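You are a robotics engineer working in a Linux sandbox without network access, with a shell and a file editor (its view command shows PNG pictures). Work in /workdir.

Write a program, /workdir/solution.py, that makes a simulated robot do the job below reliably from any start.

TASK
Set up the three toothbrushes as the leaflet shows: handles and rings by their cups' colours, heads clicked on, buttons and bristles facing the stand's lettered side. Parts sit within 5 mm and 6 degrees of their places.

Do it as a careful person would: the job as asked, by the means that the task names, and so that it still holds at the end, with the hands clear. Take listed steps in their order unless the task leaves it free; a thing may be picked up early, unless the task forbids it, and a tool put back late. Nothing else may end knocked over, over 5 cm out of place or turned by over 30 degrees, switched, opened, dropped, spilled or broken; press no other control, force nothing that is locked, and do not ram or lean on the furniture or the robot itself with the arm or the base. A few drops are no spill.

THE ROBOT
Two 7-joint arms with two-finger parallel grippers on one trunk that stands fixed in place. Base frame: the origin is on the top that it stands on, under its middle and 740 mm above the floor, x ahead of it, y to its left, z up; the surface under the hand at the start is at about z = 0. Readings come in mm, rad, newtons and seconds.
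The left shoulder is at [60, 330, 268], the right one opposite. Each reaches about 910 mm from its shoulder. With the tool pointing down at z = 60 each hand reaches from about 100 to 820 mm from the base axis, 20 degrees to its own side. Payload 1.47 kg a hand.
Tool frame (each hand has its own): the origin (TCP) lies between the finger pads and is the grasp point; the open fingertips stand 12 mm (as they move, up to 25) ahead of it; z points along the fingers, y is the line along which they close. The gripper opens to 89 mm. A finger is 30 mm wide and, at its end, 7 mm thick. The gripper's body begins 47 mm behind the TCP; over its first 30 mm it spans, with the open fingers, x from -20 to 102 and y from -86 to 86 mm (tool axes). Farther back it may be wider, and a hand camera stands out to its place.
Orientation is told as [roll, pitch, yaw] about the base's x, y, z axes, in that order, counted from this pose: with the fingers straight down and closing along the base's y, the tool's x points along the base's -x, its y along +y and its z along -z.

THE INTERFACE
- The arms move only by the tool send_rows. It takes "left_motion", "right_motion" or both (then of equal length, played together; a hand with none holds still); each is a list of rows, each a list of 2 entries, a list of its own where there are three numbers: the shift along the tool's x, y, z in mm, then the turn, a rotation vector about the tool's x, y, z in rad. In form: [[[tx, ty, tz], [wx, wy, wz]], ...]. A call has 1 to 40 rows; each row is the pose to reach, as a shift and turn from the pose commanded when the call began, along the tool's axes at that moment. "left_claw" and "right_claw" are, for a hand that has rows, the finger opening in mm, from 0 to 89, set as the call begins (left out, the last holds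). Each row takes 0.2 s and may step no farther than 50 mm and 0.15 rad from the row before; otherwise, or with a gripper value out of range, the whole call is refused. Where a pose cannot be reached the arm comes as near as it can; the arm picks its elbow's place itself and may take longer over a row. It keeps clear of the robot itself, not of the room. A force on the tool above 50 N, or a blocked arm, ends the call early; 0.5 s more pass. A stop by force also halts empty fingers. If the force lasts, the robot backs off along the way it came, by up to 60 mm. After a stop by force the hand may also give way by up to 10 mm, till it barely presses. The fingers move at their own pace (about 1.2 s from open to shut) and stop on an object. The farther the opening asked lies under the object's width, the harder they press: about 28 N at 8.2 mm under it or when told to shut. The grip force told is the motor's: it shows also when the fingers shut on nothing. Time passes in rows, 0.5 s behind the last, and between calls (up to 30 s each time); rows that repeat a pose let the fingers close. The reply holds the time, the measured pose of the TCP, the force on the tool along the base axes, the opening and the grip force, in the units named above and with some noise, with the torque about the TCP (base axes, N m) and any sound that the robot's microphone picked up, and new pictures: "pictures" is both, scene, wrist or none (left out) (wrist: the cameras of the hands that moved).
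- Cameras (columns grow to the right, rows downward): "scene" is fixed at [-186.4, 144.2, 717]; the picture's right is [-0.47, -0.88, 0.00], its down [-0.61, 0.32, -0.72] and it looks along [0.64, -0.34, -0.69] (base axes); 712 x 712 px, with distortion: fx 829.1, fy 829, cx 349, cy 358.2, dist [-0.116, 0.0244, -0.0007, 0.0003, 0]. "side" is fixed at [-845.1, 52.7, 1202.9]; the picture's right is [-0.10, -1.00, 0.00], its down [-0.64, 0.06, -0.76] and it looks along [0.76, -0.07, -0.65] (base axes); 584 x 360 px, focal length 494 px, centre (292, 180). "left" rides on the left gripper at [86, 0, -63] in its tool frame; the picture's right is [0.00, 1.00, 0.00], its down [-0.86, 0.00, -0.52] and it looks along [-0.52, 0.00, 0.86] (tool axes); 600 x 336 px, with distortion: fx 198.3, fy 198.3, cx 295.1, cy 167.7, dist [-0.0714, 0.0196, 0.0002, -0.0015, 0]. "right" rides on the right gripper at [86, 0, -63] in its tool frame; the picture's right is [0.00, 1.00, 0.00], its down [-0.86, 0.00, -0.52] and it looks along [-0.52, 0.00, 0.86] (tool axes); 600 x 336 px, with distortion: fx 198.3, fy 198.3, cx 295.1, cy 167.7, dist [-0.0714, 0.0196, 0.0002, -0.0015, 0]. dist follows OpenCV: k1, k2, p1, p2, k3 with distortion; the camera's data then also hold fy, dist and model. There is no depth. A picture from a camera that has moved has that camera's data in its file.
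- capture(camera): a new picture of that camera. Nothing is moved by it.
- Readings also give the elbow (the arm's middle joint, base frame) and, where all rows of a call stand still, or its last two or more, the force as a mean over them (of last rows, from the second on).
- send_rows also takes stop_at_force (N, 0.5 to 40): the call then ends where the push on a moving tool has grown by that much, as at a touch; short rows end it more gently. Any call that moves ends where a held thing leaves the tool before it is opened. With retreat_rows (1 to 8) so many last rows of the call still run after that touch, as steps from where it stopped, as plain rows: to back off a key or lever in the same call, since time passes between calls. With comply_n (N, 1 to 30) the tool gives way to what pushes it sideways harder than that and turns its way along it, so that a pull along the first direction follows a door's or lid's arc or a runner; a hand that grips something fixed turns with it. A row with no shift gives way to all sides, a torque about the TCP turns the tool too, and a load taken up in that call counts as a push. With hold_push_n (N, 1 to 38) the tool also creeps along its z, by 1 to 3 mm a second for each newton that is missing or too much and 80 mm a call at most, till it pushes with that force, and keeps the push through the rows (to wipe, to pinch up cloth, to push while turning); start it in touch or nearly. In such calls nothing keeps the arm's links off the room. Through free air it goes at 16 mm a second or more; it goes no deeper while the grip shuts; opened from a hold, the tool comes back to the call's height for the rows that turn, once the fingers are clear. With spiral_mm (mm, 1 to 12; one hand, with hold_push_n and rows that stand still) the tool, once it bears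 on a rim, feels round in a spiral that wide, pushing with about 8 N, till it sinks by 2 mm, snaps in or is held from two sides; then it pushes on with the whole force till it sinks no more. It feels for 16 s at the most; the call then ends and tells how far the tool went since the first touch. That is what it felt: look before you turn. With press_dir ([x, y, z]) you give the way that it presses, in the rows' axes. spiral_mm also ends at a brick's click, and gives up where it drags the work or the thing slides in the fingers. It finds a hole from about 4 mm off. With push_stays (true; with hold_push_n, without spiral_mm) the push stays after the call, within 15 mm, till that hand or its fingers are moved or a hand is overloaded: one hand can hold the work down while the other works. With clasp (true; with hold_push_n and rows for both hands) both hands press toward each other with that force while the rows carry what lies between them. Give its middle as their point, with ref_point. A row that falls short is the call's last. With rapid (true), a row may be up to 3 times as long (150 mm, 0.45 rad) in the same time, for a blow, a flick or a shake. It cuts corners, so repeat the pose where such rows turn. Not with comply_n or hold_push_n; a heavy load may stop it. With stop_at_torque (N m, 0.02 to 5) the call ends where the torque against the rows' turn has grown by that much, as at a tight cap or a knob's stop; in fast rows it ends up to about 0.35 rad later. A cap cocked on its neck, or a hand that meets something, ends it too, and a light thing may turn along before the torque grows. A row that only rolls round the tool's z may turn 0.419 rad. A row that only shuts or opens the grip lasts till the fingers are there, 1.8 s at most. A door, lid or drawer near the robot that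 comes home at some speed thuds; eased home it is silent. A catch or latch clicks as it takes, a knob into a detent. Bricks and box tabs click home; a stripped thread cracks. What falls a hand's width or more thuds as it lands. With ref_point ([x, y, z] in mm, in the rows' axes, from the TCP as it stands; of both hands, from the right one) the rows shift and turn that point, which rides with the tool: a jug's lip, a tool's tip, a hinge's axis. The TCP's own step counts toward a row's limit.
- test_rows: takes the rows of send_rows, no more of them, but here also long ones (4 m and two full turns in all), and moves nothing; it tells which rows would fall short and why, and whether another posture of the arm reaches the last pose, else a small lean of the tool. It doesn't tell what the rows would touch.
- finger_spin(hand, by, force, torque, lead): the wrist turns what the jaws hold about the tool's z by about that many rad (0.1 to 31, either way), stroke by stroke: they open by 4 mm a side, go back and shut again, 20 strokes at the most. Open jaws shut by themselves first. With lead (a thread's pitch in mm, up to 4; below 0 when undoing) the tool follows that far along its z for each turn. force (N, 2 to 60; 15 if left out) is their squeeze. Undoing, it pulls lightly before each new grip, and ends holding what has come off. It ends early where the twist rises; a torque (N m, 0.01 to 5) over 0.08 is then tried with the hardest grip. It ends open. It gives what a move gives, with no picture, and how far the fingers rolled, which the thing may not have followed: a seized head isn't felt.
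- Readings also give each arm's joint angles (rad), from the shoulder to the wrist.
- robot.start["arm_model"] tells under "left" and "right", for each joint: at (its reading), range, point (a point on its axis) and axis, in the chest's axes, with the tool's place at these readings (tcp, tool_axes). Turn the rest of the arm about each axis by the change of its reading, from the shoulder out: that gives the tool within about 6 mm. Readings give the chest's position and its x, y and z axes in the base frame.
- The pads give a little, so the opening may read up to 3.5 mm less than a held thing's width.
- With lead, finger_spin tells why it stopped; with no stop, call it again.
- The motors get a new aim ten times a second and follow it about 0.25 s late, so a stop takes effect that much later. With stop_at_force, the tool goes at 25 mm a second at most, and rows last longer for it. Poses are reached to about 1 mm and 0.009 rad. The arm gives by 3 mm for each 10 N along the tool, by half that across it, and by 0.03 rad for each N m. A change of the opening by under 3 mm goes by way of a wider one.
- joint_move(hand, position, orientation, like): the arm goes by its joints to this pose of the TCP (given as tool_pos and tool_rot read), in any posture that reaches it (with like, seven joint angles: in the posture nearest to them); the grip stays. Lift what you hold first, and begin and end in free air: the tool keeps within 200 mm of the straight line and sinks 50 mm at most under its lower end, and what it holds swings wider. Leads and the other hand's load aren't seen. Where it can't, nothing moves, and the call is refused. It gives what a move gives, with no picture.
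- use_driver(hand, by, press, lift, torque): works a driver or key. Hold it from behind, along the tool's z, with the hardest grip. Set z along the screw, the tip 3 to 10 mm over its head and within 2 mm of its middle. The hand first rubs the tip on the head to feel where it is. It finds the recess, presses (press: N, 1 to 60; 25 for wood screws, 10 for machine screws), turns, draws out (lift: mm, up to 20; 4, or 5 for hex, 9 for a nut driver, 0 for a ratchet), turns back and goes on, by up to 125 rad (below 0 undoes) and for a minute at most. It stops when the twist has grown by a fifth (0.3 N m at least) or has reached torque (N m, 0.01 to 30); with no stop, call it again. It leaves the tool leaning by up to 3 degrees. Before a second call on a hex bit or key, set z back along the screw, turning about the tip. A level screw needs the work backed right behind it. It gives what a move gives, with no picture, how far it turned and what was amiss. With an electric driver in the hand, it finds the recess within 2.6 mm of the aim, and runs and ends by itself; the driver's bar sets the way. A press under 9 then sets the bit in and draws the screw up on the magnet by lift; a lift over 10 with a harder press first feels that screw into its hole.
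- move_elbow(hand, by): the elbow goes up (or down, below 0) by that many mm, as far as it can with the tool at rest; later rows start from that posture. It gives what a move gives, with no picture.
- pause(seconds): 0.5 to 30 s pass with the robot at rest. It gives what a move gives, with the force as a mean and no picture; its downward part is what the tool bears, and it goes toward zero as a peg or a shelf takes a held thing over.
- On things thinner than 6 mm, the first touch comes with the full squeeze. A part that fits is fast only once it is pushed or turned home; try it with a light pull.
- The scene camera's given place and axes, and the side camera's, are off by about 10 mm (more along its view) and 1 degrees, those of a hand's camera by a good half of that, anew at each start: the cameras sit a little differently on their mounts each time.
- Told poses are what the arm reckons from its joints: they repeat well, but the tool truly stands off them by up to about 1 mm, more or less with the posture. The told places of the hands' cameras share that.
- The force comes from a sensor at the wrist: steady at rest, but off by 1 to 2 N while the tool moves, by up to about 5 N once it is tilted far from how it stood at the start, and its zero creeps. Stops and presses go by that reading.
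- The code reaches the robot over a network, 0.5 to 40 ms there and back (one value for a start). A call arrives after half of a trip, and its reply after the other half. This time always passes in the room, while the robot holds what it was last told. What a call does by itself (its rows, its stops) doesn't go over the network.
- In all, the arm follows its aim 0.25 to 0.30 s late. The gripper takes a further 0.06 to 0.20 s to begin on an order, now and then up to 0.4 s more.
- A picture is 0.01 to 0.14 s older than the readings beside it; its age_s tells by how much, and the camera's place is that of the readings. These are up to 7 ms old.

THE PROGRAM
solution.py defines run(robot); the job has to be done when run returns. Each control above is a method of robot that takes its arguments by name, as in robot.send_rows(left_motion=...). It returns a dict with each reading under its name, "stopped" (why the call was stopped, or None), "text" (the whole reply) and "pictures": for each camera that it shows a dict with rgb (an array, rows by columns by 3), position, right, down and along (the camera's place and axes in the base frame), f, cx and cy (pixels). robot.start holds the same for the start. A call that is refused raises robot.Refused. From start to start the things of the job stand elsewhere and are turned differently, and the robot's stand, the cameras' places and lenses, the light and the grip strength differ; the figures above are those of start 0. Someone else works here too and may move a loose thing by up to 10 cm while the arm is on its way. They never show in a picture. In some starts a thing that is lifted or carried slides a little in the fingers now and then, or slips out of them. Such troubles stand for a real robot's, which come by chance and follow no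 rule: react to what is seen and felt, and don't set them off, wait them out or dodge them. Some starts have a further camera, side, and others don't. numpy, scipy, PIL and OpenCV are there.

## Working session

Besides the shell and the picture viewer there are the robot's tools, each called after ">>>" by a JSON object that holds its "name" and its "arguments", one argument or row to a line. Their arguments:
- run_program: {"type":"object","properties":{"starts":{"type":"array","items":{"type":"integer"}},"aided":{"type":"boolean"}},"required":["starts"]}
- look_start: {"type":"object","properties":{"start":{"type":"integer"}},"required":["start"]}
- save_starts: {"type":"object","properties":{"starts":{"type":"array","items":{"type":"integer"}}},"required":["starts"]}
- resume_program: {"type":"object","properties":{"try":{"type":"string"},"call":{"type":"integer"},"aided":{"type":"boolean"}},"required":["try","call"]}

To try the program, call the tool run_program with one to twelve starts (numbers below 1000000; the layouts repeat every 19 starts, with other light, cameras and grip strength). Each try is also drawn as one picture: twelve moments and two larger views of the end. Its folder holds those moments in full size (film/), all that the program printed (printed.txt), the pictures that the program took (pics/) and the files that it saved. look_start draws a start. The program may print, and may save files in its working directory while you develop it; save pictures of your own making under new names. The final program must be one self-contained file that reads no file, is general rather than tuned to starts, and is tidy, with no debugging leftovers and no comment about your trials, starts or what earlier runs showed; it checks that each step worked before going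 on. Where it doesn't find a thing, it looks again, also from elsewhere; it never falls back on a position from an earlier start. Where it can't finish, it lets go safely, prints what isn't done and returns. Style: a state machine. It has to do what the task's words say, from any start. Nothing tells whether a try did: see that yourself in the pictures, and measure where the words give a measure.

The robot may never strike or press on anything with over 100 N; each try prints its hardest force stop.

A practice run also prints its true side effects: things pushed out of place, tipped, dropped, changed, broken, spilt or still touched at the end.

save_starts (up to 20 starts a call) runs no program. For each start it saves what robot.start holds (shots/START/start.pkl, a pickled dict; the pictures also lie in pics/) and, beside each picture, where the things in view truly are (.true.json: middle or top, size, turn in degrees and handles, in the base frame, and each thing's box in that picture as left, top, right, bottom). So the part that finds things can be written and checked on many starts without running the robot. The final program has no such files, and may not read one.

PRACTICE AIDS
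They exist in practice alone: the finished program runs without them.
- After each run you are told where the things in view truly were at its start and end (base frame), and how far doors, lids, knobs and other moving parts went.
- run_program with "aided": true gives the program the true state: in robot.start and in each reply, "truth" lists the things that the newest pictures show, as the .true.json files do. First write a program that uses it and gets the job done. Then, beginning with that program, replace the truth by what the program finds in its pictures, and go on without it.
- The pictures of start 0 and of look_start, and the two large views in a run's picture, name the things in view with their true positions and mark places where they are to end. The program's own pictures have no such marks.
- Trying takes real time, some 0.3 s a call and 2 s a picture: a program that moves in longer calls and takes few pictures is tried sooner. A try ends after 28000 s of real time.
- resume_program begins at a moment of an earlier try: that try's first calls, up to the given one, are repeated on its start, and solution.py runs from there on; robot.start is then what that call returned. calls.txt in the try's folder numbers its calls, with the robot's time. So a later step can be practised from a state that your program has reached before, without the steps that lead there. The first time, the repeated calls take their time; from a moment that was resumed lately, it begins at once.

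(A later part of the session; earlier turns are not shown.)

>>> {"name": "run_program", "arguments": {
  "starts": [2,4,5,3],
  "aided": true
}}

```text
start 2: the program ran to its end; ended at 473 s after 278 calls; force stops 0; side effects: none; picture: runs/019_start2/film.png
truly, at the start (base frame, mm): charging stand middle [375.0, -178.0, 17.0], turned 109.0 degrees; pink toothbrush handle middle [269.0, 78.0, 88.0], turned -15.0 degrees; pink ring middle [451.0, -356.0, 4.0], turned 159.0 degrees; yellow toothbrush handle middle [318.0, 28.0, 88.0], turned -70.0 degrees; yellow ring middle [202.0, -184.0, 4.0], turned -162.0 degrees; teal toothbrush handle middle [219.0, 127.0, 88.0], turned -35.0 degrees; teal ring middle [317.0, -313.0, 4.0], turned 131.0 degrees; brush head middle [592.0, -248.0, 52.0], turned -65.0 degrees; brush head middle [636.0, -291.0, 52.0], turned -30.0 degrees; brush head middle [678.0, -334.0, 52.0], turned -10.0 degrees; leaflet middle [622.0, -42.0, 133.0], turned -41.0 degrees
truly, at the end (base frame, mm): charging stand middle [375.0, -178.0, 17.0], turned 109.0 degrees; pink toothbrush handle middle [395.0, -252.0, 91.0], turned 109.0 degrees; pink ring middle [395.0, -252.0, 150.0], turned -165.0 degrees; yellow toothbrush handle middle [369.0, -180.0, 91.0], turned 110.0 degrees; yellow ring middle [369.0, -180.0, 150.0], turned 174.0 degrees; teal toothbrush handle middle [344.0, -109.0, 91.0], turned 112.0 degrees; teal ring middle [344.0, -108.0, 150.0], turned 165.0 degrees; brush head middle [370.0, -180.0, 194.0], turned 111.0 degrees; brush head middle [346.0, -108.0, 194.0], turned 110.0 degrees; brush head middle [396.0, -251.0, 194.0], turned 110.0 degrees
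w [2.3, 1.1] True
[464s/626] inspect head for the pink handle
    #52 pink handle IN_CUP+ a=0.74 d=[-0.  0. -0.] err [ 1.2 -0.1  0.1] yaw -0.4 tilt 0.3/0
    #52 head for the pin ON_SHAFT a=0.92 d=[-0.4 -0.   1. ] err [ 0.8 -0.9  0.5] yaw -0.5 tilt 0.1/0
    #52 head for the pin ON_SHAFT+ a=0.96 d=[-0.  -0.   0.5] err [ 0.7 -0.9  1. ] yaw -0.9 tilt 0.2/0
    seated True right askew [-0.9, -0.4] True
[467s/629] inspect head for the yellow handle
    #53 yellow handle IN_CUP+ a=0.78 d=[-0.   0.1 -0. ] err [ 1.1 -0.1 -0.1] yaw -0.4 tilt 0.3/0
    #53 head for the yel ON_SHAFT a=0.89 d=[-0.3 -0.1  0.9] err [ 0.8 -0.1  0.4] yaw -1.6 tilt 0.1/0
    #53 head for the yel ON_SHAFT+ a=0.95 d=[0.1 0.1 0.5] err [ 0.9 -0.1  0.8] yaw 0.0 tilt 0.2/0
    seated True right askew [0.2, 1.6] True
[470s/633] finish head for the yellow handle
The three toothbrushes are set up.
...........................................................................................................................................................................................................................................................................................................................................................................................................................................................................................................................................................................................................................................................................................................................................................................................................................................................................................................................................................................................................................................................................................................................................................................................................................................................................................................................................................................................................................................................................................................................................................................................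.....................................................................
pictures 54 troubles 0 done 9

start 4: the program ran to its end; ended at 630 s after 359 calls; force stops 0; side effects: none; picture: runs/019_start4/film.png
truly, at the start (base frame, mm): charging stand middle [424.0, 255.0, 17.0], turned -151.0 degrees; pink toothbrush handle middle [445.0, 465.0, 88.0], turned -60.0 degrees; pink ring middle [245.0, 181.0, 4.0], turned -178.0 degrees; yellow toothbrush handle middle [445.0, 395.0, 88.0], turned -115.0 degrees; yellow ring middle [294.0, 392.0, 4.0], turned -30.0 degrees; teal toothbrush handle middle [445.0, 535.0, 88.0], turned -80.0 degrees; teal ring middle [168.0, 267.0, 4.0], turned -50.0 degrees; brush head middle [443.0, 6.0, 52.0], turned -110.0 degrees; brush head middle [443.0, -55.0, 52.0], turned -75.0 degrees; brush head middle [444.0, -116.0, 52.0], turned -55.0 degrees; leaflet middle [655.0, 114.0, 133.0], turned -90.0 degrees
truly, at the end (base frame, mm): charging stand middle [424.0, 255.0, 17.0], turned -151.0 degrees; pink toothbrush handle middle [493.0, 287.0, 91.0], turned -151.0 degrees; pink ring middle [493.0, 287.0, 150.0], turned 10.0 degrees; yellow toothbrush handle middle [426.0, 249.0, 91.0], turned -152.0 degrees; yellow ring middle [426.0, 250.0, 150.0], turned -103.0 degrees; teal toothbrush handle middle [361.0, 213.0, 91.0], turned -148.0 degrees; teal ring middle [361.0, 213.0, 150.0], turned -108.0 degrees; brush head middle [492.0, 288.0, 194.0], turned -152.0 degrees; brush head middle [360.0, 214.0, 194.0], turned -151.0 degrees; brush head middle [426.0, 251.0, 194.0], turned -151.0 degrees
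left askew [2.9, 0.8] True
[620s/830] inspect head for the pink handle
    #63 pink handle IN_CUP+ a=0.76 d=[0. 0. 0.] err [ 0.3 -0.1  0.2] yaw 0.3 tilt 0.2/0
    #63 head for the pin ON_SHAFT a=0.94 d=[ 0.1 -0.5  0.4] err [ 0.7 -0.4  0.1] yaw 1.2 tilt 0.1/0
    #63 head for the pin ON_SHAFT+ a=0.87 d=[ 0.1 -0.2  0.2] err [ 0.8 -0.6  0.3] yaw -1.1 tilt 0.2/0
    seated True left askew [0.1, -2.2] True
[624s/834] inspect head for the yellow handle
    #64 yellow handle IN_CUP+ a=0.76 d=[-0. -0.  0.] err [0.3 0.3 0.2] yaw -0.6 tilt 0.3/0
    #64 head for the yel ON_SHAFT a=0.92 d=[ 0.4 -0.3  0.5] err [ 0.  -0.5  0.2] yaw 0.3 tilt 0.0/0
    #64 head for the yel ON_SHAFT+ a=0.96 d=[ 0.1 -0.2  0.1] err [ 0.2 -0.8  0.3] yaw -0.0 tilt 0.2/0
    seated True left askew [-1.9, -0.3] True
[627s/838] finish head for the yellow handle
The three toothbrushes are set up.
...........................................................................................................................................................................................................................................................................................................................................................................................................................................................................................................................................................................................................................................................................................................................................................................................................................................................................................................................................................................................................................................................................................................................................................................................................................................................................................................................................................................................................................................................................................................................................................................................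.....................................................................
pictures 65 troubles 2 done 9

start 5: the program ran to its end; ended at 649 s after 419 calls; force stops 0; side effects: none; picture: runs/019_start5/film.png
truly, at the start (base frame, mm): charging stand middle [286.0, -102.0, 17.0], turned 17.0 degrees; pink toothbrush handle middle [127.0, 148.0, 88.0], turned -15.0 degrees; pink ring middle [206.0, -258.0, 4.0], turned -79.0 degrees; yellow toothbrush handle middle [177.0, 99.0, 88.0], turned -70.0 degrees; yellow ring middle [213.0, 35.0, 4.0], turned -40.0 degrees; teal toothbrush handle middle [78.0, 198.0, 88.0], turned -35.0 degrees; teal ring middle [130.0, -168.0, 4.0], turned 131.0 degrees; brush head middle [451.0, -178.0, 52.0], turned -65.0 degrees; brush head middle [494.0, -221.0, 52.0], turned -30.0 degrees; brush head middle [537.0, -263.0, 52.0], turned -10.0 degrees; leaflet middle [522.0, 35.0, 133.0], turned -38.0 degrees
truly, at the end (base frame, mm): charging stand middle [286.0, -102.0, 17.0], turned 17.0 degrees; pink toothbrush handle middle [212.0, -118.0, 91.0], turned 16.0 degrees; pink ring middle [212.0, -118.0, 150.0], turned -116.0 degrees; yellow toothbrush handle middle [285.0, -97.0, 91.0], turned 17.0 degrees; yellow ring middle [285.0, -97.0, 150.0], turned -35.0 degrees; teal toothbrush handle middle [358.0, -74.0, 91.0], turned 13.0 degrees; teal ring middle [358.0, -74.0, 150.0], turned -43.0 degrees; brush head middle [285.0, -99.0, 194.0], turned 17.0 degrees; brush head middle [176.0, -215.0, 8.0], turned -150.0 degrees; brush head middle [537.0, -263.0, 52.0], turned -10.0 degrees; leaflet middle [522.0, 35.0, 133.0], turned -38.0 degrees
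3s/852] inspect head for the pink handle
    #64 pink handle IN_CUP+ a=0.85 d=[-0.1 -0.   0. ] err [-1.8  0.3  0. ] yaw 0.1 tilt 0.5/0
    #64 head for the pin ON_SHAFT a=0.28 d=[-0.5  0.3  0.7] err [-74.9 -19.    0.2] yaw 0.3 tilt 0.0/0
    seated False right askew [-1.2] True
[616s/857] search head for the pink handle
    #67 head for the pin STANDING a=1.00 d=[11.7 -6.9  0. ] err [-0.1  0.7 -0.5] yaw -35.0 tilt 0.1/0
[629s/874] locate head for the pink handle
    #68 head for the pin STANDING a=1.00 d=[-1.6  0.3  0. ] err [-1.6  1.  -0.5] yaw -35.0 tilt 0.2/0
    #68 head for the pin STANDING+ a=1.00 d=[-0. -0.  0.] err [-0.9  0.6 -0.5] yaw -1.8 tilt 0.2/0
[644s/889] pick head for the pink handle
pick (head for the pink handle): no hand can get at it
[644s/889] finish head for the pink handle
Not done: head for the pink handle, head for the teal handle.
...........................................................................................................................................................................................................................................................................................................................................................................................................................................................................................................................................................................................................................................................................................................................................................................................................................................................................................................................................................................................................................................................................................................................................................................................................................................................................................................................................................................................................................................................................................................................................................................................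.....................................................................
pictures 69 troubles 5 done 7

start 3: the program ran to its end; ended at 584 s after 344 calls; force stops 0; side effects: none; picture: runs/019_start3/film.png
truly, at the start (base frame, mm): charging stand middle [414.0, -88.0, 17.0], turned -98.0 degrees; pink toothbrush handle middle [445.0, 165.0, 88.0], turned -60.0 degrees; pink ring middle [293.0, -169.0, 4.0], turned -138.0 degrees; yellow toothbrush handle middle [445.0, 95.0, 88.0], turned -115.0 degrees; yellow ring middle [304.0, 93.0, 4.0], turned -102.0 degrees; teal toothbrush handle middle [445.0, 235.0, 88.0], turned -80.0 degrees; teal ring middle [228.0, -68.0, 4.0], turned -14.0 degrees; brush head middle [443.0, -294.0, 52.0], turned -110.0 degrees; brush head middle [443.0, -355.0, 52.0], turned -75.0 degrees; brush head middle [444.0, -416.0, 52.0], turned -55.0 degrees; leaflet middle [640.0, -225.0, 133.0], turned -83.0 degrees
truly, at the end (base frame, mm): charging stand middle [414.0, -88.0, 17.0], turned -98.0 degrees; pink toothbrush handle middle [432.0, -13.0, 91.0], turned -99.0 degrees; pink ring middle [431.0, -13.0, 150.0], turned 154.0 degrees; yellow toothbrush handle middle [421.0, -90.0, 91.0], turned -99.0 degrees; yellow ring middle [421.0, -89.0, 150.0], turned 167.0 degrees; teal toothbrush handle middle [410.0, -165.0, 91.0], turned -100.0 degrees; teal ring middle [410.0, -165.0, 150.0], turned -171.0 degrees; brush head middle [419.0, -89.0, 194.0], turned -99.0 degrees; brush head middle [430.0, -13.0, 194.0], turned -98.0 degrees; brush head middle [408.0, -165.0, 194.0], turned -99.0 degrees
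ated True right askew [-2.8, 1.4] True
[568s/746] inspect head for the pink handle
    #60 pink handle IN_CUP+ a=0.77 d=[0.1 0.2 0. ] err [0.2 2.2 0.1] yaw 2.8 tilt 0.2/0
    #60 head for the pin ON_SHAFT a=0.78 d=[ 0.3 -0.8  0.3] err [ 1.   1.5 -0.1] yaw -0.2 tilt 0.0/0
    #60 head for the pin ON_SHAFT+ a=0.86 d=[ 0.2 -0.1  0.3] err [1.4 1.5 0.2] yaw 4.2 tilt 0.4/0
    seated True right askew [2.0, 4.4] True
[571s/751] inspect head for the yellow handle
    #61 yellow handle IN_CUP+ a=0.77 d=[0.  0.1 0. ] err [0.2 2.8 0.1] yaw 1.9 tilt 0.2/0
    #61 head for the yel ON_SHAFT a=0.92 d=[ 0.5 -0.9  0.5] err [0.6 0.8 0.1] yaw 0.9 tilt 0.1/0
    #61 head for the yel ON_SHAFT+ a=0.96 d=[ 0.3 -0.1  0. ] err [1.1 0.7 0.1] yaw 1.9 tilt 0.3/0
    seated True right askew [1.0, 1.0] True
[574s/755] finish head for the yellow handle
The three toothbrushes are set up.
...........................................................................................................................................................................................................................................................................................................................................................................................................................................................................................................................................................................................................................................................................................................................................................................................................................................................................................................................................................................................................................................................................................................................................................................................................................................................................................................................................................................................................................................................................................................................................................................................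.....................................................................
pictures 62 troubles 1 done 9
```

```bash
cd /workdir; ls runs | tail -8; cat dev/sum.sh; for s in 5 4 3; do echo "== $s"; sh dev/sum.sh runs/019_start$s; done
```

```text
018_start1
018_start2
018_start4
018_start5
019_start2
019_start3
019_start4
019_start5
#!/bin/bash
# troubles, grasps and low agreements of runs
for d in "$@"; do echo "== $d"; grep -v '^\.\.\.\.' $d/printed.txt | grep -E '^[a-z]+( \(.*\))?:|^Not done|^The three|^pictures|a=0\.[0-5]|push False|mount|! .*(stopped|reach|thud)|Error|Traceback' | cut -c1-170 | uniq; done
== 5
== runs/019_start5
    mount left [-1.7 -0.2 -6. ] [-0.6  0.5  0.3]
    mount right [-1.8  6.9 -3.6] [ 0.5 -0.2 -0.1]
    #36 teal ring GRIPPED a=0.56 d=[-0.6  0.4  0.7] err [-1.   0.2  0.3] tilt 0.4/0
    #44 pink handle IN_CUP+ a=0.44 d=[-0.  -0.1 -0. ] err [-2.1  0.3  0.1] yaw -0.4 tilt 0.4/0
place (head for the pink handle): its place isn't in sight
    #49 pink handle IN_CUP+ a=0.28 d=[-0.  0.  0.] err [-1.5  0.3  0. ] yaw 0.9 tilt 0.3/0
place (head for the pink handle): its place isn't in sight
    #56 pink handle IN_CUP+ a=0.42 d=[0. 0. 0.] err [-1.7  0.2  0. ] yaw -0.9 tilt 0.3/0
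place (head for the pink handle): its place isn't in sight
      ! 606.1 heard: thud
place (head for the pink handle): it slipped out of the fingers
    #64 head for the pin ON_SHAFT a=0.28 d=[-0.5  0.3  0.7] err [-74.9 -19.    0.2] yaw 0.3 tilt 0.0/0
pick (head for the pink handle): no hand can get at it
Not done: head for the pink handle, head for the teal handle.
pictures 69 troubles 5 done 7
== 4
== runs/019_start4
    mount left [-2.1  0.7 -8.5] [-0.3  0.1 -0. ]
    mount right [ 9.3 -6.3  2.3] [-0.2  0.9  0.4]
    #16 yellow handle GRIPPED+ a=0.48 d=[ 0.4 -0.4 -0. ] err [ 1.2 -0.  45.3] yaw 10.8 tilt 0.2/1
      ! 232.9 heard: thud stopped in row 14 (left hand): the held thing left the tool; the commanded pose is now the measured one
place (yellow ring): stopped in row 14 (left hand): the held thing left the tool; the commanded pose is now the measured one
    #35 pink ring LYING a=0.40 d=[ 0.8 -1.4  1.6] err [ 1.1  1.5 -4.2] tilt 82.0/0
    #37 pink ring LYING a=0.20 d=[-2.1  0.6 -0.9] err [-2.8  5.1 -8.8] tilt 81.5/0
    #42 teal ring GRIPPED a=0.52 d=[-0.3  0.3 -0.5] err [ 0.8 -0.1 -0.6] tilt 0.5/0
    push False [ 0.6 -0.2  7. ] F [ 0.3 -0.4  0.6] gap 22.4
    push False [0.3 0.7 6.8] F [ 0.1 -0.1  1.1] gap 22.4
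    push False [0.3 0.3 7.3] F [-0.3 -0.5  1.2] gap 22.4
    push False [ 0.2 -0.1  9.6] F [-0.1 -0.6  0.8] gap 22.4
place (teal ring): it doesn't go into its place
The three toothbrushes are set up.
pictures 65 troubles 2 done 9
== 3
== runs/019_start3
    mount left [-2.7  2.4  4.4] [0.  0.6 0.4]
    mount right [ 0.2 -2.2 -2.3] [-0.2  0.4  0.2]
    push False [0.4 0.1 5.3] F [-0.1 -0.4  0.3] gap 22.4
    #40 teal ring GRIPPED a=0.59 d=[-1.6  0.2 -0.7] err [-0.4 -0.4 -0.9] tilt 0.8/0
    #44 head for the yel GRIPPED+ a=0.56 d=[-1.1  0.   0.6] err [0.7 0.5 0.9] yaw -0.6 tilt 0.7/1
place (head for the yellow handle): its place isn't in sight
    #53 pink handle IN_CUP+ a=0.56 d=[-0.1  0.   0. ] err [0.8 1.1 0.1] yaw 1.5 tilt 0.3/0
The three toothbrushes are set up.
pictures 62 troubles 1 done 9
```

```bash
cd /workdir; cat dev/p7_job.py
```

```text
# ----------------------------------------------------------------------------
# The job
# ----------------------------------------------------------------------------

HIGH, PARKED = 335.0, 300.0     # TCP heights for looking round and for waiting
OPEN = 89.0
HOVER = 65.0                    # from a grasp up to where the hand looks at the part
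LIFT = 45.0
ABOVE_SEAT = 16.0               # from where a part enters its seat up to where the hand looks at both
HANDLE_SQUARE, BRUSH_SQUARE = rad(3.0), rad(4.5)
MOST_TRIES, MOST_TROUBLES = 12, 5


class State(Enum):
    SURVEY = auto()       # map the bench and find the stand
    CALIBRATE = auto()    # measure the hand cameras on the stand, and find the parts
    CHOOSE = auto()       # take up the next step of the leaflet
    SEARCH = auto()       # look for a part whose place isn't known
    LOCATE = auto()       # measure it from near by
    PICK = auto()
    PLACE = auto()
    INSPECT = auto()      # see whether it sits as it should
    ALIGN = auto()        # turn a finished toothbrush square to the stand
    RECOVER = auto()
    FINISH = auto()
    END = auto()


def first(results):
    return next((result for result in results if result), None)


class Job:
    """Sets up the toothbrushes. Each state is the method of its name, which returns the next state."""

    def __init__(self, robot):
        self.arms = [Arm(robot, "left"), Arm(robot, "right")]
        mast = Rod((-30, 0, 0), (-60, 0, 600), 55)
        cameras = [Rod(picture["position"], picture["position"] - 60 * np.array(picture["along"]), 50)
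                   for name, picture in robot.start["pictures"].items() if name in ("scene", "side")]
        self.bench = Bench([arm.column() for arm in self.arms], [mast] + cameras)
        self.views = []
        self.part = None
        self.setting_down = False     # the part is to be stood on the bench, to be taken anew
        self.unreviewed = list(self.bench.heads.values())
        self.troubles = 0

    def run(self):
        state = State.SURVEY
        while state is not State.END:
            try:
                state = getattr(self, state.name.lower())()
            except Trouble as trouble:
                print(f"{state.name.lower()}{f' ({self.part.name})' if self.part else ''}: {trouble}")
                self.troubles += 1
                state = State.RECOVER if self.troubles < MOST_TROUBLES else State.FINISH

    # Getting about

    def other(self, arm):
        return self.arms[arm is self.arms[0]]

    def workers(self):
        return [arm for arm in self.arms if arm.calibrated]

    def solids(self, arm, but=(), parked=False):
        """All that the arm keeps clear of; with parked, the other arm counts as out of the way."""
        other = self.other(arm)
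        return self.bench.solids(but) + other.solids(self.parking(other)[0] if parked else other.pose)

    def travel(self, arm, goal, gap=None, then=()):
        """Moves to goal if there is a clear way."""
        way = arm.route(goal, self.solids(arm), gap or arm.gap, then)
        if way and arm.load:
            arm.follow(way)
            arm.touch(goal, 6)      # the load may have slid down
        elif way:
            arm.follow(way + stretch(way[-1], goal, 35.0), gap)
        return bool(way)

    def parking(self, arm):
        """Poses in which the arm can wait, those clear of the other arm's work first."""
        work = [self.other(arm).shoulder] + [thing.pose.p for thing in (self.bench.stand, self.part)
                                             if thing and thing.pose]
        lanes = [Rod(a * FLAT, b * FLAT, 0) for a, b in itertools.combinations_with_replacement(work, 2)]
        poses = [arm.easy_pose(arm.shoulder * FLAT + radius * level(rad(degrees)) + PARKED * UP, roll)
                 for degrees in range(-90, 91, 10) for radius in (210, 270, 330) for roll in (2, 0, -2)]
        poses = [arm.pose, *itertools.compress(poses, arm.clearance(poses, self.bench.furniture(), OPEN) > 15)]
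        p = stacked(poses)[0]
        room = np.minimum(np.min([lane.distance(p * FLAT) for lane in lanes], 0), 360)
        ways = [norm(pose.p - arm.pose.p) + 100 * apart(pose, arm.pose)[1] for pose in poses]
        return [poses[k] for k in np.argsort(0.04 * np.array(ways) - room)]

    def park(self, arm):
        first(pose is arm.pose or self.travel(arm, pose) for pose in self.parking(arm)[:20])

    def use(self, arm):
        self.park(self.other(arm))
        self.arm = arm

    def costs(self, arm, poses, solids, gap, least=2.0):
        """How awkward each tool pose is; inf for those out of reach or too near to something."""
        strain, room = arm.strain(poses), arm.clearance(poses, solids, gap)
        return np.where((strain < 1.05) & (room > least), strain ** 2 + np.maximum(15 - room, 0) / 15, np.inf)

    def look_round(self, arm, place, heights):
        """Views in three directions from above the place."""
        views = []
        for roll in np.copysign(2, arm.roll) * np.array([1, 0, -1]):
            if any(self.travel(arm, arm.easy_pose((*place[:2], z), roll), OPEN) for z in heights):
                views.append(arm.look())
        return views

    def lookouts(self):
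        """Views from above where the hand is, then from above other places of the bench."""
        yield self.look_round(self.arm, self.arm.pose.p, (260, 300, HIGH))
        spots = lattice((230, 460), (0, -280, 280, -560, 560), (0,))
        for spot in sorted(spots[self.bench.top.distance(spots) < -100], key=lambda p: norm(p - self.arm.pose.p)):
            self.use(min(self.workers() or self.arms, key=lambda arm: abs(norm(spot - arm.shoulder) - 480)))
            yield self.look_round(self.arm, spot, (260, 300, HIGH))

    def view_of(self, point, heading, gap):
        """A view from above the point, the camera looking as nearly along heading as it can."""
        ways = lattice(rad(np.arange(-180, 180, 20)), rad(np.array([0, -15, 15, -30, 30])), (0, 50))
        poses = [Pose(point + (HOVER + rise) * UP, aim(heading + off, lean)) for off, lean, rise in ways]
        options = []
        for arm in self.workers():
            costs = self.costs(arm, poses, self.solids(arm, parked=True), gap, ROOM)
            costs += ways ** 2 @ (1.0, 1.0, 1e-4) + 0.3 * (arm is not self.arm)
            options += [(costs[k], arm, poses[k]) for k in np.argsort(costs)[:12] if np.isfinite(costs[k])]
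        for _, arm, pose in sorted(options, key=lambda option: option[0]):
            self.use(arm)
            if self.travel(arm, pose, gap):
                return arm.look()
        if not self.part.at_seat:
            self.part.forget()
        raise Trouble("no hand can look at it")

    # Choosing grasps

    def targets(self, part):
        """The poses that the part may be brought to."""
        spins = rad(np.arange(0, 360, 20))
        if self.setting_down:
            return [upright(spot, spin) for spot in self.bench.free_spots(part) for spin in spins]
        seat = self.bench.seat(part)
        return [seat.spun(spin) for spin in spins] if isinstance(part, Ring) else [seat]

    def placings(self, arm, grip, targets, solids):
        """Cost and tool pose for each target that the part can be brought to when held so, the best first."""
        poses = [target @ grip.inverse() for target in targets]
        costs = self.costs(arm, poses, solids, self.part.OPENING)
        costs += [abs(wrap(heading_of(pose) - self.bench.stand.pose.yaw - np.pi / 2)) / 10 for pose in poses]
        costs += [norm(pose.p - arm.pose.p) / 1500 * self.setting_down for pose in poses]
        return [(costs[k], poses[k]) for k in np.argsort(costs) if np.isfinite(costs[k])]

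    def holds(self, part):
        """Arm, offset and lean of the grasps from which the part can be put in place, the best first."""
        grasps, targets, options = part.grasps(), self.targets(part), []
        poses = [part.grasp(offset, lean) for offset, lean, _ in grasps]
        for arm in self.workers():
            solids = self.solids(arm, [part, self.bench.handles[part.colour]], parked=True)
            costs = self.costs(arm, poses, solids, part.OPENING)
            costs += [cost + 0.2 * (arm is not self.arm) for _, _, cost in grasps]
            for k in np.argsort(costs)[:min(16, np.isfinite(costs).sum())]:
                for cost, _ in self.placings(arm, poses[k].inverse() @ part.pose, targets, solids)[:1]:
                    options.append((costs[k] + cost, arm, *grasps[k][:2]))
        return [option[1:] for option in sorted(options, key=lambda option: option[0])]

    def hover_over(self, part):
        """Brings a hand above the part; returns the offset and lean of its grasp."""
        for arm, offset, lean in self.holds(part):
            self.use(arm)
            grasp = part.grasp(offset, lean)
            if self.travel(arm, grasp.shifted(HOVER * UP), part.OPENING, [grasp]):
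                return offset, lean
        raise Trouble("no hand can get at it")

    def grab(self, part):
        """Closes a hand on the part; false if it isn't seen where it was."""
        self.setting_down = part.lying
        hold = self.hover_over(part)
        arm, expected = self.arm, part.grasp(*hold)
        if not self.bench.sight(part, arm.look()) or not part.measured:
            return False
        grasp = part.grasp(*hold)
        shift, angle = apart(grasp, expected)
        if shift > 10 or angle > rad(12):
            return False
        arm.glide(grasp.shifted(HOVER * UP), 10)
        if arm.touch(grasp, 5) and arm.pose.p[2] > grasp.p[2] + 3:
            raise Trouble("the fingers met something on the way down")
        arm.set_gap(0)
        if abs(arm.gap - part.WIDTH) > 6:
            raise Trouble("the fingers didn't close on it")
        arm.take(part)
        return True

    # Putting in place

    def check_grip(self, view):
        """Measures how the part sits in the fingers, where it may have slid."""
        arm, part = self.arm, self.part
        held = view.tool @ arm.grip
        pivot = held.local(view.tool.p)[2]
        fits = [measure(part, held, [view], GRIPPED, part.faced, pivot)]
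        fits += [measure(part, held.shifted(-slid * UP), [view], SLID, part.faced, pivot) for slid in range(0, part.height // 3, 5)]
        pose, agrees = max(fits, key=lambda found: found[1] + 0.08 * (found is fits[0]))
        if agrees > AGREES:
            arm.grip = view.tool.inverse() @ pose

    def push_home(self, goal):
        """Lowers the part till it bears, and clicks a head on; true if it went all the way."""
        arm, part = self.arm, self.part
        if self.setting_down or not isinstance(part, Head):
            arm.touch(goal.shifted(-8 * UP), 4)
            return arm.pose.p[2] < goal.p[2] + (4 if isinstance(part, Ring) else 12)
        arm.touch(goal.shifted(6 * UP), 7)
        if arm.pose.p[2] > goal.p[2] + 12:
            return False
        part.clicked = any("snap" in arm.press(goal.shifted(-depth * UP), 26)["text"] for depth in (8, 13))
        return part.clicked

    # States

    def survey(self):
        for arm in self.arms:
            self.views += self.look_round(arm, arm.pose.p, [HIGH])
        for views in itertools.chain([[]], self.lookouts()):
            self.views += views
            self.bench.map_room(self.views, FULL_RACK)
            if self.bench.find_stand(self.views) and self.bench.leaflet:
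                break
        return State.CALIBRATE if self.bench.stand.pose else State.FINISH

    def calibrate(self):
        bench = self.bench
        arms = sorted(self.arms, key=lambda arm: abs(norm(bench.stand.pose.p - arm.shoulder) - 500))
        for arm in arms * 2:
            if arm.calibrated:
                continue
            self.use(arm)
            reach = (bench.stand.pose.p - arm.shoulder) * FLAT
            place = arm.shoulder + unit(reach) * np.clip(norm(reach), 290, 580)
            views = self.look_round(arm, place, (140, 180, 220, 260, 300))
            if self.travel(arm, Pose((*arm.pose.p[:2], 280), arm.command.R)):
                views.append(arm.look())
            if bench.calibrate(arm, views, bool(self.workers())):
                self.views += views
                bench.stand.face_lettering([view for view in self.views if view.arm.calibrated])
            elif not self.workers():
                bench.find_stand(views)
        if not self.workers():
            raise Trouble("the views of the stand don't agree")
        self.arm = self.arm if self.arm.calibrated else self.workers()[0]
        self.views = [view for view in self.views if view.arm.calibrated]
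        bench.map_room(self.views, BARE_RACK)
        for part in bench.parts:
            bench.find(part, self.views, False)
        return State.CHOOSE

    def choose(self):
        """Finds what is missing; then goes by the leaflet: all handles, all rings, all heads, a last look."""
        parts = [part for part in self.bench.parts if not part.done]
        stuck = {part.colour for part in parts if part.tries >= MOST_TRIES}
        parts = sorted((part for part in parts if part.colour not in stuck), key=lambda part: bool(part.pose))
        if parts:
            self.part = parts[0]
            self.part.tries += 1
            return State.INSPECT if self.part.at_seat else State.LOCATE if self.part.pose else State.SEARCH
        self.unreviewed = [head for head in self.unreviewed if head.done]
        if self.unreviewed:
            self.part = self.unreviewed.pop()
            return State.INSPECT
        return State.FINISH

    def search(self):
        for views in self.lookouts():
            if any(self.bench.find(self.part, views, lying) for lying in (False, True)):
                return State.CHOOSE
        self.part.tries += MOST_TRIES // 3
        self.part.at_seat, self.part.decoys = self.bench.handles[self.part.colour].done, []
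        raise Trouble("not found")

    def locate(self):
        part = self.part
        for side in rad(np.array([0, 120, 240, 60, 180])):
            if part.measured:
                return State.PICK
            ahead = bearing(part.pose.axis) if part.lying else part.pose.yaw
            view = self.view_of(part.pose((0, 0, part.hold)), ahead + np.pi / 2 + side, part.OPENING)
            if not self.bench.sight(part, view):
                return State.CHOOSE
        raise Trouble("it can't be measured")

    def pick(self):
        if not self.grab(self.part):
            return State.CHOOSE
        self.arm.glide(self.arm.command.shifted(LIFT * UP), 12)
        return State.PLACE

    def place(self):
        arm, part, bench = self.arm, self.part, self.bench
        rise = (ABOVE_SEAT + (0 if self.setting_down else part.ENTRY)) * UP
        for _ in range(4):
            placings = self.placings(arm, arm.grip, self.targets(part), self.solids(arm, [bench.handles[part.colour]]))
            goal = first(self.travel(arm, pose.shifted(rise), then=[pose]) and pose for _, pose in placings[:8])
            if not goal:
                raise Trouble("there is no way to its place")
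            view, expected = arm.look(), goal @ arm.grip
            self.check_grip(view)
            if not self.setting_down and not bench.track_seat(part, view):
                bench.handles[part.colour].done = False
                raise Trouble("its place isn't in sight")
            target = min(self.targets(part), key=lambda target: np.dot(apart(target, expected), (1, 100)))
            shift, angle = apart(target @ arm.grip.inverse(), goal)
            if shift > 20 or angle > rad(10):
                continue
            goal = target @ arm.grip.inverse()
            arm.glide(goal.shifted(rise), 8)
            if self.push_home(goal):
                arm.release(target)
                part.at_seat = not self.setting_down
                part.faced &= part.at_seat
                arm.glide(arm.command.shifted(HOVER * UP), 15)
                return State.INSPECT if part.at_seat else State.CHOOSE
            arm.glide(goal.shifted(rise), 8)
        raise Trouble("it doesn't go into its place")

    def inspect(self):
        part, bench = self.part, self.bench
        part.done = False
        view = self.view_of(bench.seat(part)((0, 0, part.HOLD)), bench.stand.pose.yaw + np.pi / 2, part.OPENING)
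        if not bench.track_stand(view):
            raise Trouble("the stand isn't in sight")
        part.at_seat = bench.check_seat(part, view)
        if isinstance(part, Handle):
            part.at_seat &= part.faced and abs(bench.askew(part)) < HANDLE_SQUARE
        if isinstance(part, Head) and part.at_seat:
            if max(abs(bench.askew(part)), abs(bench.askew(bench.handles[part.colour]))) > BRUSH_SQUARE:
                return State.ALIGN
        part.done = part.at_seat
        return State.CHOOSE

    def align(self):
        head = self.part
        if self.grab(head):
            arm, held = self.arm, self.arm.pose @ self.arm.grip
            target = held.spun(-wrap(held.yaw - self.bench.stand.pose.yaw) / 2
                               - self.bench.askew(self.bench.handles[head.colour]) / 2)
            arm.glide(target @ arm.grip.inverse(), 5)
            arm.release(target)
            arm.glide(arm.command.shifted(HOVER * UP), 15)
        return State.CHOOSE

    def recover(self):
        arm, part = self.arm, self.part
        arm.wait(3)
        if arm.holding and part.clicked:
            arm.release(self.bench.seat(part))
            part.at_seat = True
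        if arm.holding:
            self.setting_down = True
            return State.PLACE
        if arm.load:
            arm.load = None
            part.at_seat = norm((arm.pose(arm.grip.p) - self.bench.seat(part).p) * FLAT) < 25
        if arm.gap < OPEN / 2:
            arm.set_gap(part.OPENING if part else OPEN)
        self.travel(arm, Pose((*arm.pose.p[:2], min(arm.pose.p[2] + HOVER, PARKED)), arm.command.R))
        if not self.bench.stand.pose:
            return State.SURVEY
        return State.CHOOSE if part else State.CALIBRATE

    def finish(self):
        arm = self.arm
        try:
            if arm.holding:
                arm.touch(Pose(arm.pose.p * FLAT, arm.command.R), 4)
                arm.release(arm.pose @ arm.grip)
                arm.glide(arm.command.shifted(HOVER * UP), 15)
            self.park(arm)
        except Trouble as trouble:
            print(f"finish: {trouble}")
        missing = [part.name for part in self.bench.parts if not part.done]
        print(f"Not done: {', '.join(missing)}." if missing else "The three toothbrushes are set up.")
        return State.END


def run(robot):
    Job(robot).run()
```

```bash
cd /workdir; cat dev/p6_bench.py
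```

```text
# ----------------------------------------------------------------------------
# What is known about the bench
# ----------------------------------------------------------------------------

CELL = 6.0
FLOOR = lattice(np.arange(-300, 1200, CELL), np.arange(-1080, 1080, CELL), (0,)).reshape(250, 360, 3)
SHELF_DEPTH, SHELF_FOOT = 190.0, 510.0
BARE_RACK, FULL_RACK = 24.0, 190.0
# How far a pose may be off in x, y, z and about them: on a known support, anywhere, and in the fingers.
FLAT_ON_BENCH = (8, 8, 0.01, 1e-4, 1e-4, 0.03)
STANDING = (10, 10, 0.3, 0.012, 0.012, 0.2)
LYING = (6, 6, 6, 0.1, 0.1, 0.01)
IN_CUP = (0.7, 0.7, 0.3, 0.02, 0.02, 0.1)
ON_SHAFT = (1, 1, 2, 0.01, 0.01, 0.1)
GRIPPED = (1, 1, 0.7, 0.02, 0.02, 0.05)
SLID = (3, 3, 3, 0.06, 0.06, 0.1)
AGREES, IN_PLACE = 0.6, 0.45


def floor_map(views, paint):
    """For each cell of FLOOR: 1 if a view shows this paint there, -1 if they show others, 0 if unseen."""
    result = np.zeros(FLOOR.shape[:2], np.float32)
    for view in views:
        pixels = view.project(FLOOR)
        shown = (sample(view.open_area(), pixels) > 0.9) & (unit(FLOOR - view.camera.p)[..., 2] < -0.4)
        result[shown & (result == 0)] = -1
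        result[shown & (sample(view.paint(paint), pixels) > 0.5)] = 1
    return result


def patches(mask, width, least):
    """The cells of each connected patch that is so many cells wide and of at least this area."""
    count, labels = cv2.connectedComponents(cv2.morphologyEx(np.uint8(mask), cv2.MORPH_OPEN, np.ones((width, width))))
    cells = [FLOOR[labels == label] for label in range(1, count)]
    return [patch for patch in cells if len(patch) * CELL ** 2 >= least]


def measure(part, guess, views, spread, faced, pivot=0.0):
    """The part's pose fitted to the views, and how well the worst of them agrees."""
    x = fit(lambda x, view: part.outline(guess.nudged(x, pivot), view.camera.p, faced), views, spread)
    pose = guess.nudged(x, pivot)
    return pose, min(agreement(view, part.outline(pose, view.camera.p, faced)) for view in views)


class Bench:
    def __init__(self, columns, fixtures):
        self.columns, self.fixtures = columns, fixtures
        self.stand, self.leaflet, self.top = Stand(), None, None
        self.walls, self.racks = [], []
        self.handles = {colour: Handle(colour) for colour in COLOURS}
        self.rings = {colour: Ring(colour) for colour in COLOURS}
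        self.heads = {colour: Head(colour) for colour in COLOURS}
        self.parts = [*self.handles.values(), *self.rings.values(), *self.heads.values()]

    def furniture(self):
        return self.walls + self.fixtures + ([self.leaflet.solid()] if self.leaflet else [])

    def solids(self, but=()):
        solids = [Block([UP], [-4])] + self.furniture() + self.racks
        if self.stand.pose and self.stand not in but:
            solids += self.stand.solids()
        return solids + [part for part in self.parts if part.pose and part not in but]

    def open_places(self, eye, known=()):
        """A test for places that can hold a part and aren't hidden from the eye by the leaflet or known things."""
        screens = [*known, self.leaflet.solid()] if self.leaflet else known

        def allowed(places):
            free = self.top.distance(places) < -10
            for solid in self.columns + self.fixtures:
                free &= solid.distance(places) > 8
            sight = (eye - places) / np.maximum(eye[2] - places[:, 2:], 1)
            for rise, screen in itertools.product((0, 10, 20, *range(30, 270, 12)), screens):
                free[free] = screen.distance(places[free] + rise * sight[free]) > 2
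            return free

        return allowed

    def free_spots(self, part):
        """Places on the bench with room all round, near to both arms."""
        spots = lattice(np.arange(150, 650, 25), np.arange(-450, 451, 25), (4,))
        room = np.min([-self.top.distance(spots)]
                      + [solid.distance(spots) for solid in self.solids([part])[1:] + self.columns], 0)
        scores = np.minimum(room, 120) - norm(spots - (330, 0, 0)) / 8
        return spots[best_apart(scores + 100, spots, 0, 90, 4)] * FLAT

    def map_room(self, views, rack_height):
        """Finds the bench's top, the walls round it, and the racks and the leaflet on it."""
        top = floor_map(views, "bench")
        cells = np.concatenate(patches(top > 0, 13, 20000) + [np.zeros((1, 3))])
        yaw = min(rad(np.arange(-80, 80, 0.5)), key=lambda yaw: np.ptp(cells @ level(yaw)))
        frame = upright((0, 0, 0), yaw)
        low, high = frame.local(cells).min(0), frame.local(cells).max(0)
        self.top = block(frame, low - 1e3 * UP, high + 1e3 * UP)
        # A wall with a shelf on brackets runs behind the bench, and there may be a wall past either end.
        back, left, _ = frame.R.T
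        shoulders = [column.a @ left for column in self.columns]
        self.walls = [Block([-back], [10 - high[0]]),
                      Block([-back, -unit(back + UP)], [SHELF_DEPTH - high[0], -(high[0] + SHELF_FOOT) / 2 ** 0.5]),
                      Block([-left], [-max(high[1] + 40, max(shoulders) + 250)]),
                      Block([left], [min(low[1] - 40, min(shoulders) - 250)])]
        wood = cv2.morphologyEx(np.uint8((floor_map(views, "wood") > 0) & (top <= 0)), cv2.MORPH_CLOSE, np.ones((3, 3)))
        self.racks = []
        for patch in patches(wood, 3, 3500):
            middle, size, degrees = cv2.minAreaRect(np.float32(patch[:, :2]))
            if self.top.distance(np.array([*middle, 0])) < -60:
                half = np.array(size) / 2
                self.racks.append(block(upright((*middle, 0), rad(degrees)), (*-half, 0), (*half, rack_height)))
        self.find_leaflet(top, views, yaw - np.pi / 2)

    def find_leaflet(self, top, views, square):
        """The leaflet's foot is a straight edge of its width, with bench before it and at both ends."""
        offsets = lattice(np.arange(-45, 46), np.arange(-45, 46), (0,)).reshape(91, 91, 3) * CELL
        inside = self.top.distance(FLOOR) < -100
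        best = 0.45, None
        for yaw in square + rad(np.arange(-45, 46, 3)):
            x, y, _ = np.moveaxis(upright((0, 0, 0), yaw).local(offsets), -1, 0)
            under = (np.abs(x) < Leaflet.HALF - 10) & (y > 3) & (y < 60)
            before = (np.abs(x) < Leaflet.HALF) & (y < -3) & (y > -30)
            beside = (np.abs(np.abs(x) - Leaflet.HALF - 25) < 18) & (y > -10) & (y < 40)
            pattern = 0.3 * before / before.sum() + 0.3 * beside / beside.sum() - 0.4 * under / under.sum()
            scores = inside * cv2.filter2D(top, -1, np.float32(pattern), borderType=cv2.BORDER_CONSTANT)
            if scores.max() > best[0]:
                best = scores.max(), upright(FLOOR.reshape(-1, 3)[np.argmax(scores)], yaw)
        if best[1]:
            self.leaflet = Leaflet(best[1])
            x = fit(lambda x, _: self.leaflet.outline(best[1].nudged(x)), views, FLAT_ON_BENCH)
            self.leaflet.pose = best[1].nudged(x)

    def find_stand(self, views):
        score, pose, order = max((self.stand.search(view, self.open_places(view.camera.p)) for view in views),
                                 key=lambda found: found[0], default=(0, None, None))
        if score > 0.4:
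            self.stand.order = order
            self.move_stand(pose)
        return score > 0.4

    def move_stand(self, pose):
        for part in self.parts:
            if part.at_seat and part.pose:
                part.pose = pose @ self.stand.pose.inverse() @ part.pose
        self.stand.pose = pose

    def track_stand(self, view):
        """Measures the stand anew, searching for it if it has been moved."""
        filled = [colour for colour in COLOURS if self.handles[colour].at_seat]
        for _ in range(2):
            guess, eye = self.stand.pose, view.camera.p
            pose = guess.nudged(fit(lambda x, _: self.stand.outline(guess.nudged(x), eye, filled), [view], FLAT_ON_BENCH))
            if agreement(view, self.stand.outline(pose, eye, filled)) > AGREES:
                self.move_stand(upright(pose.p * FLAT, pose.yaw))
                return True
            if not self.find_stand([view]):
                break
        return False

    def calibrate(self, arm, views, stand_known):
        """Finds how the hand camera truly sits from views of the stand's rims from several sides."""
        arm.mount = Pose()
        seen = [(view, *self.stand.search(view, self.open_places(view.camera.p))[:2]) for view in views]
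        seen = [(view, pose) for view, score, pose in seen if score > 0.65]
        if len(seen) < (2 if stand_known else 3):
            return False
        views = [view for view, _ in seen]
        # A first guess at the stand's place and the camera's shift, from where each view puts the stand.
        terms = [np.hstack([np.eye(2), -view.camera.R[:2]]) for view in views] + [np.eye(2, 5) * 10 * stand_known]
        places = [pose.p[:2] for _, pose in seen] + [self.stand.pose.p[:2] * 10 * stand_known]
        rough = np.linalg.lstsq(np.vstack(terms), np.concatenate(places), rcond=0.01 if stand_known else 0.05)[0]
        yaw, play = bearing(sum(pose.R[:, 0] for _, pose in seen)), 0.3 if stand_known else 10

        def stand_pose(x):
            arm.mount = Pose(rough[2:]).nudged(x)
            return upright((*rough[:2] + x[6:8], 0), yaw + x[8])

        x = fit(lambda x, view: self.stand.outline(stand_pose(x), view.camera.p), views,
                (8, 8, 8, 0.01, 0.01, 0.01, play, play, 0.05), (8, 6, 4, 3, 2))
        pose = stand_pose(x)
        arm.calibrated = all(agreement(view, self.stand.outline(pose, view.camera.p)) > 0.75 for view in views)
        if arm.calibrated:
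            self.move_stand(pose)
        return arm.calibrated

    def support(self, part, p):
        """The height at which the part's foot rests at this place."""
        low = p * FLAT + 4 * UP
        if self.stand.pose and self.stand.solids()[0].distance(low) < 0:
            return Handle.SEAT
        return part.RACKED if any(rack.distance(low) < 0 for rack in self.racks) else 0.0

    def candidates(self, part, view, lying):
        """Poses of the part that the picture suggests, but for those that something known explains."""
        others = [other for other in self.parts if other.pose and other is not part]
        allowed = self.open_places(view.camera.p, others + self.stand.solids()[part.paint != "white":])
        if lying:
            poses = part.guesses(view, allowed, None)
        else:
            poses = [pose for foot in {0.0, Handle.SEAT, part.RACKED} for pose in part.guesses(view, allowed, foot)
                     if abs(self.support(part, pose.p) - foot) < 1]
        return [pose for pose in poses if all(norm(pose((0, 0, part.height / 2)) - p) > 15 for p in part.decoys)]

    def find(self, part, views, lying):
        """Sets the part's pose to the candidate that the views together bear out best."""
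        poses = [pose for view in views for pose in self.candidates(part, view, lying)]
        if not poses:
            return False
        p, R = stacked(poses)
        scores = np.array([part.likeness(view, p, R[..., 2]) for view in views])
        support = np.nansum(np.clip(scores, 0, 1) ** 2, 0) / (np.isfinite(scores).sum(0) + 0.5)
        best = np.argmax(support)
        if support[best] < 0.2:
            return False
        guess = poses[best] if lying else upright(p[best], bearing(self.top.normals[0]) - np.pi / 2)
        clearest = [views[k] for k in np.argsort(-scores[:, best])[:3] if scores[k, best] > 0.5]
        part.pose = measure(part, guess, clearest, LYING if lying else STANDING, False)[0]
        part.faced, part.views = False, []
        return True

    def sight(self, part, view):
        """Measures a loose part in a near view, searching the view if it isn't where it was."""
        def guesses():
            yield part.pose, part.faced, part.views[-2:] * int(part.lying)
            for lying in (False, True):
                yield from ((pose, False, []) for pose in self.candidates(part, view, lying))

        for guess, faced, earlier in guesses():
            standing = guess.tilt < rad(40)
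            pose, agrees = measure(part, guess, earlier + [view], STANDING if standing else LYING, False)
            if agrees > AGREES and part.likeness(view, pose.p[None], pose.axis[None])[0] > 0.35:
                part.pose, part.faced, part.views = pose, faced and norm(pose.p - guess.p) < 8, earlier + [view]
                if standing:
                    self.face(part, view, STANDING)
                return True
        part.forget()
        return False

    @staticmethod
    def face(part, view, spread):
        """Measures which way an upright part faces, if its front shows."""
        guess = part.turned_to_mark(part.pose, view) if part.MARK is not None else None
        if guess:
            pose, _ = measure(part, guess, [view], spread, True)
            if agreement(view, part.front(pose, view.camera.p)) > AGREES:
                part.pose, part.faced = pose, True

    def seat(self, part):
        """The pose that the part has in the finished toothbrush."""
        cup = self.stand.cup(part.colour)
        if isinstance(part, Handle):
            return cup.shifted(Handle.SEAT * UP)
        return upright(self.handles[part.colour].pose((0, 0, part.SEAT - Handle.SEAT)), cup.yaw)

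    def askew(self, part):
        return wrap(part.pose.yaw - self.stand.pose.yaw)

    def track_seat(self, part, view):
        """Measures the stand, and the handle that a ring or a head goes on."""
        if not self.track_stand(view):
            return False
        handle = self.handles[part.colour]
        if part is not handle:
            pose, agrees = measure(handle, handle.pose, [view], IN_CUP, True)
            if agrees < IN_PLACE:
                return False
            handle.pose = pose
        return True

    def check_seat(self, part, view):
        """Whether the part sits in its place. Its pose is measured if it is at or near there, else forgotten."""
        handle, seat = self.handles[part.colour], self.seat(part)
        if part is not handle:
            self.track_seat(part, view)
        if isinstance(part, Ring):
            # The handle's crown is its bare shoulder, or the ring on that, or the ring perched on the neck.
            crown = np.argmax([agreement(view, Ring.top(part.paint, seat.shifted(z * UP), view.camera.p))
                               for z in (-8, 0, 8)])
            part.pose, handle.ringed = (None, seat, seat.shifted(8 * UP))[crown], crown == 1
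            return handle.ringed
        spread = IN_CUP if part is handle else ON_SHAFT
        part.pose, agrees = measure(part, seat, [view], spread, False)
        if agrees < IN_PLACE:
            part.pose = None
            return False
        part.faced = False
        self.face(part, view, spread)
        return part is handle or part.clicked
```

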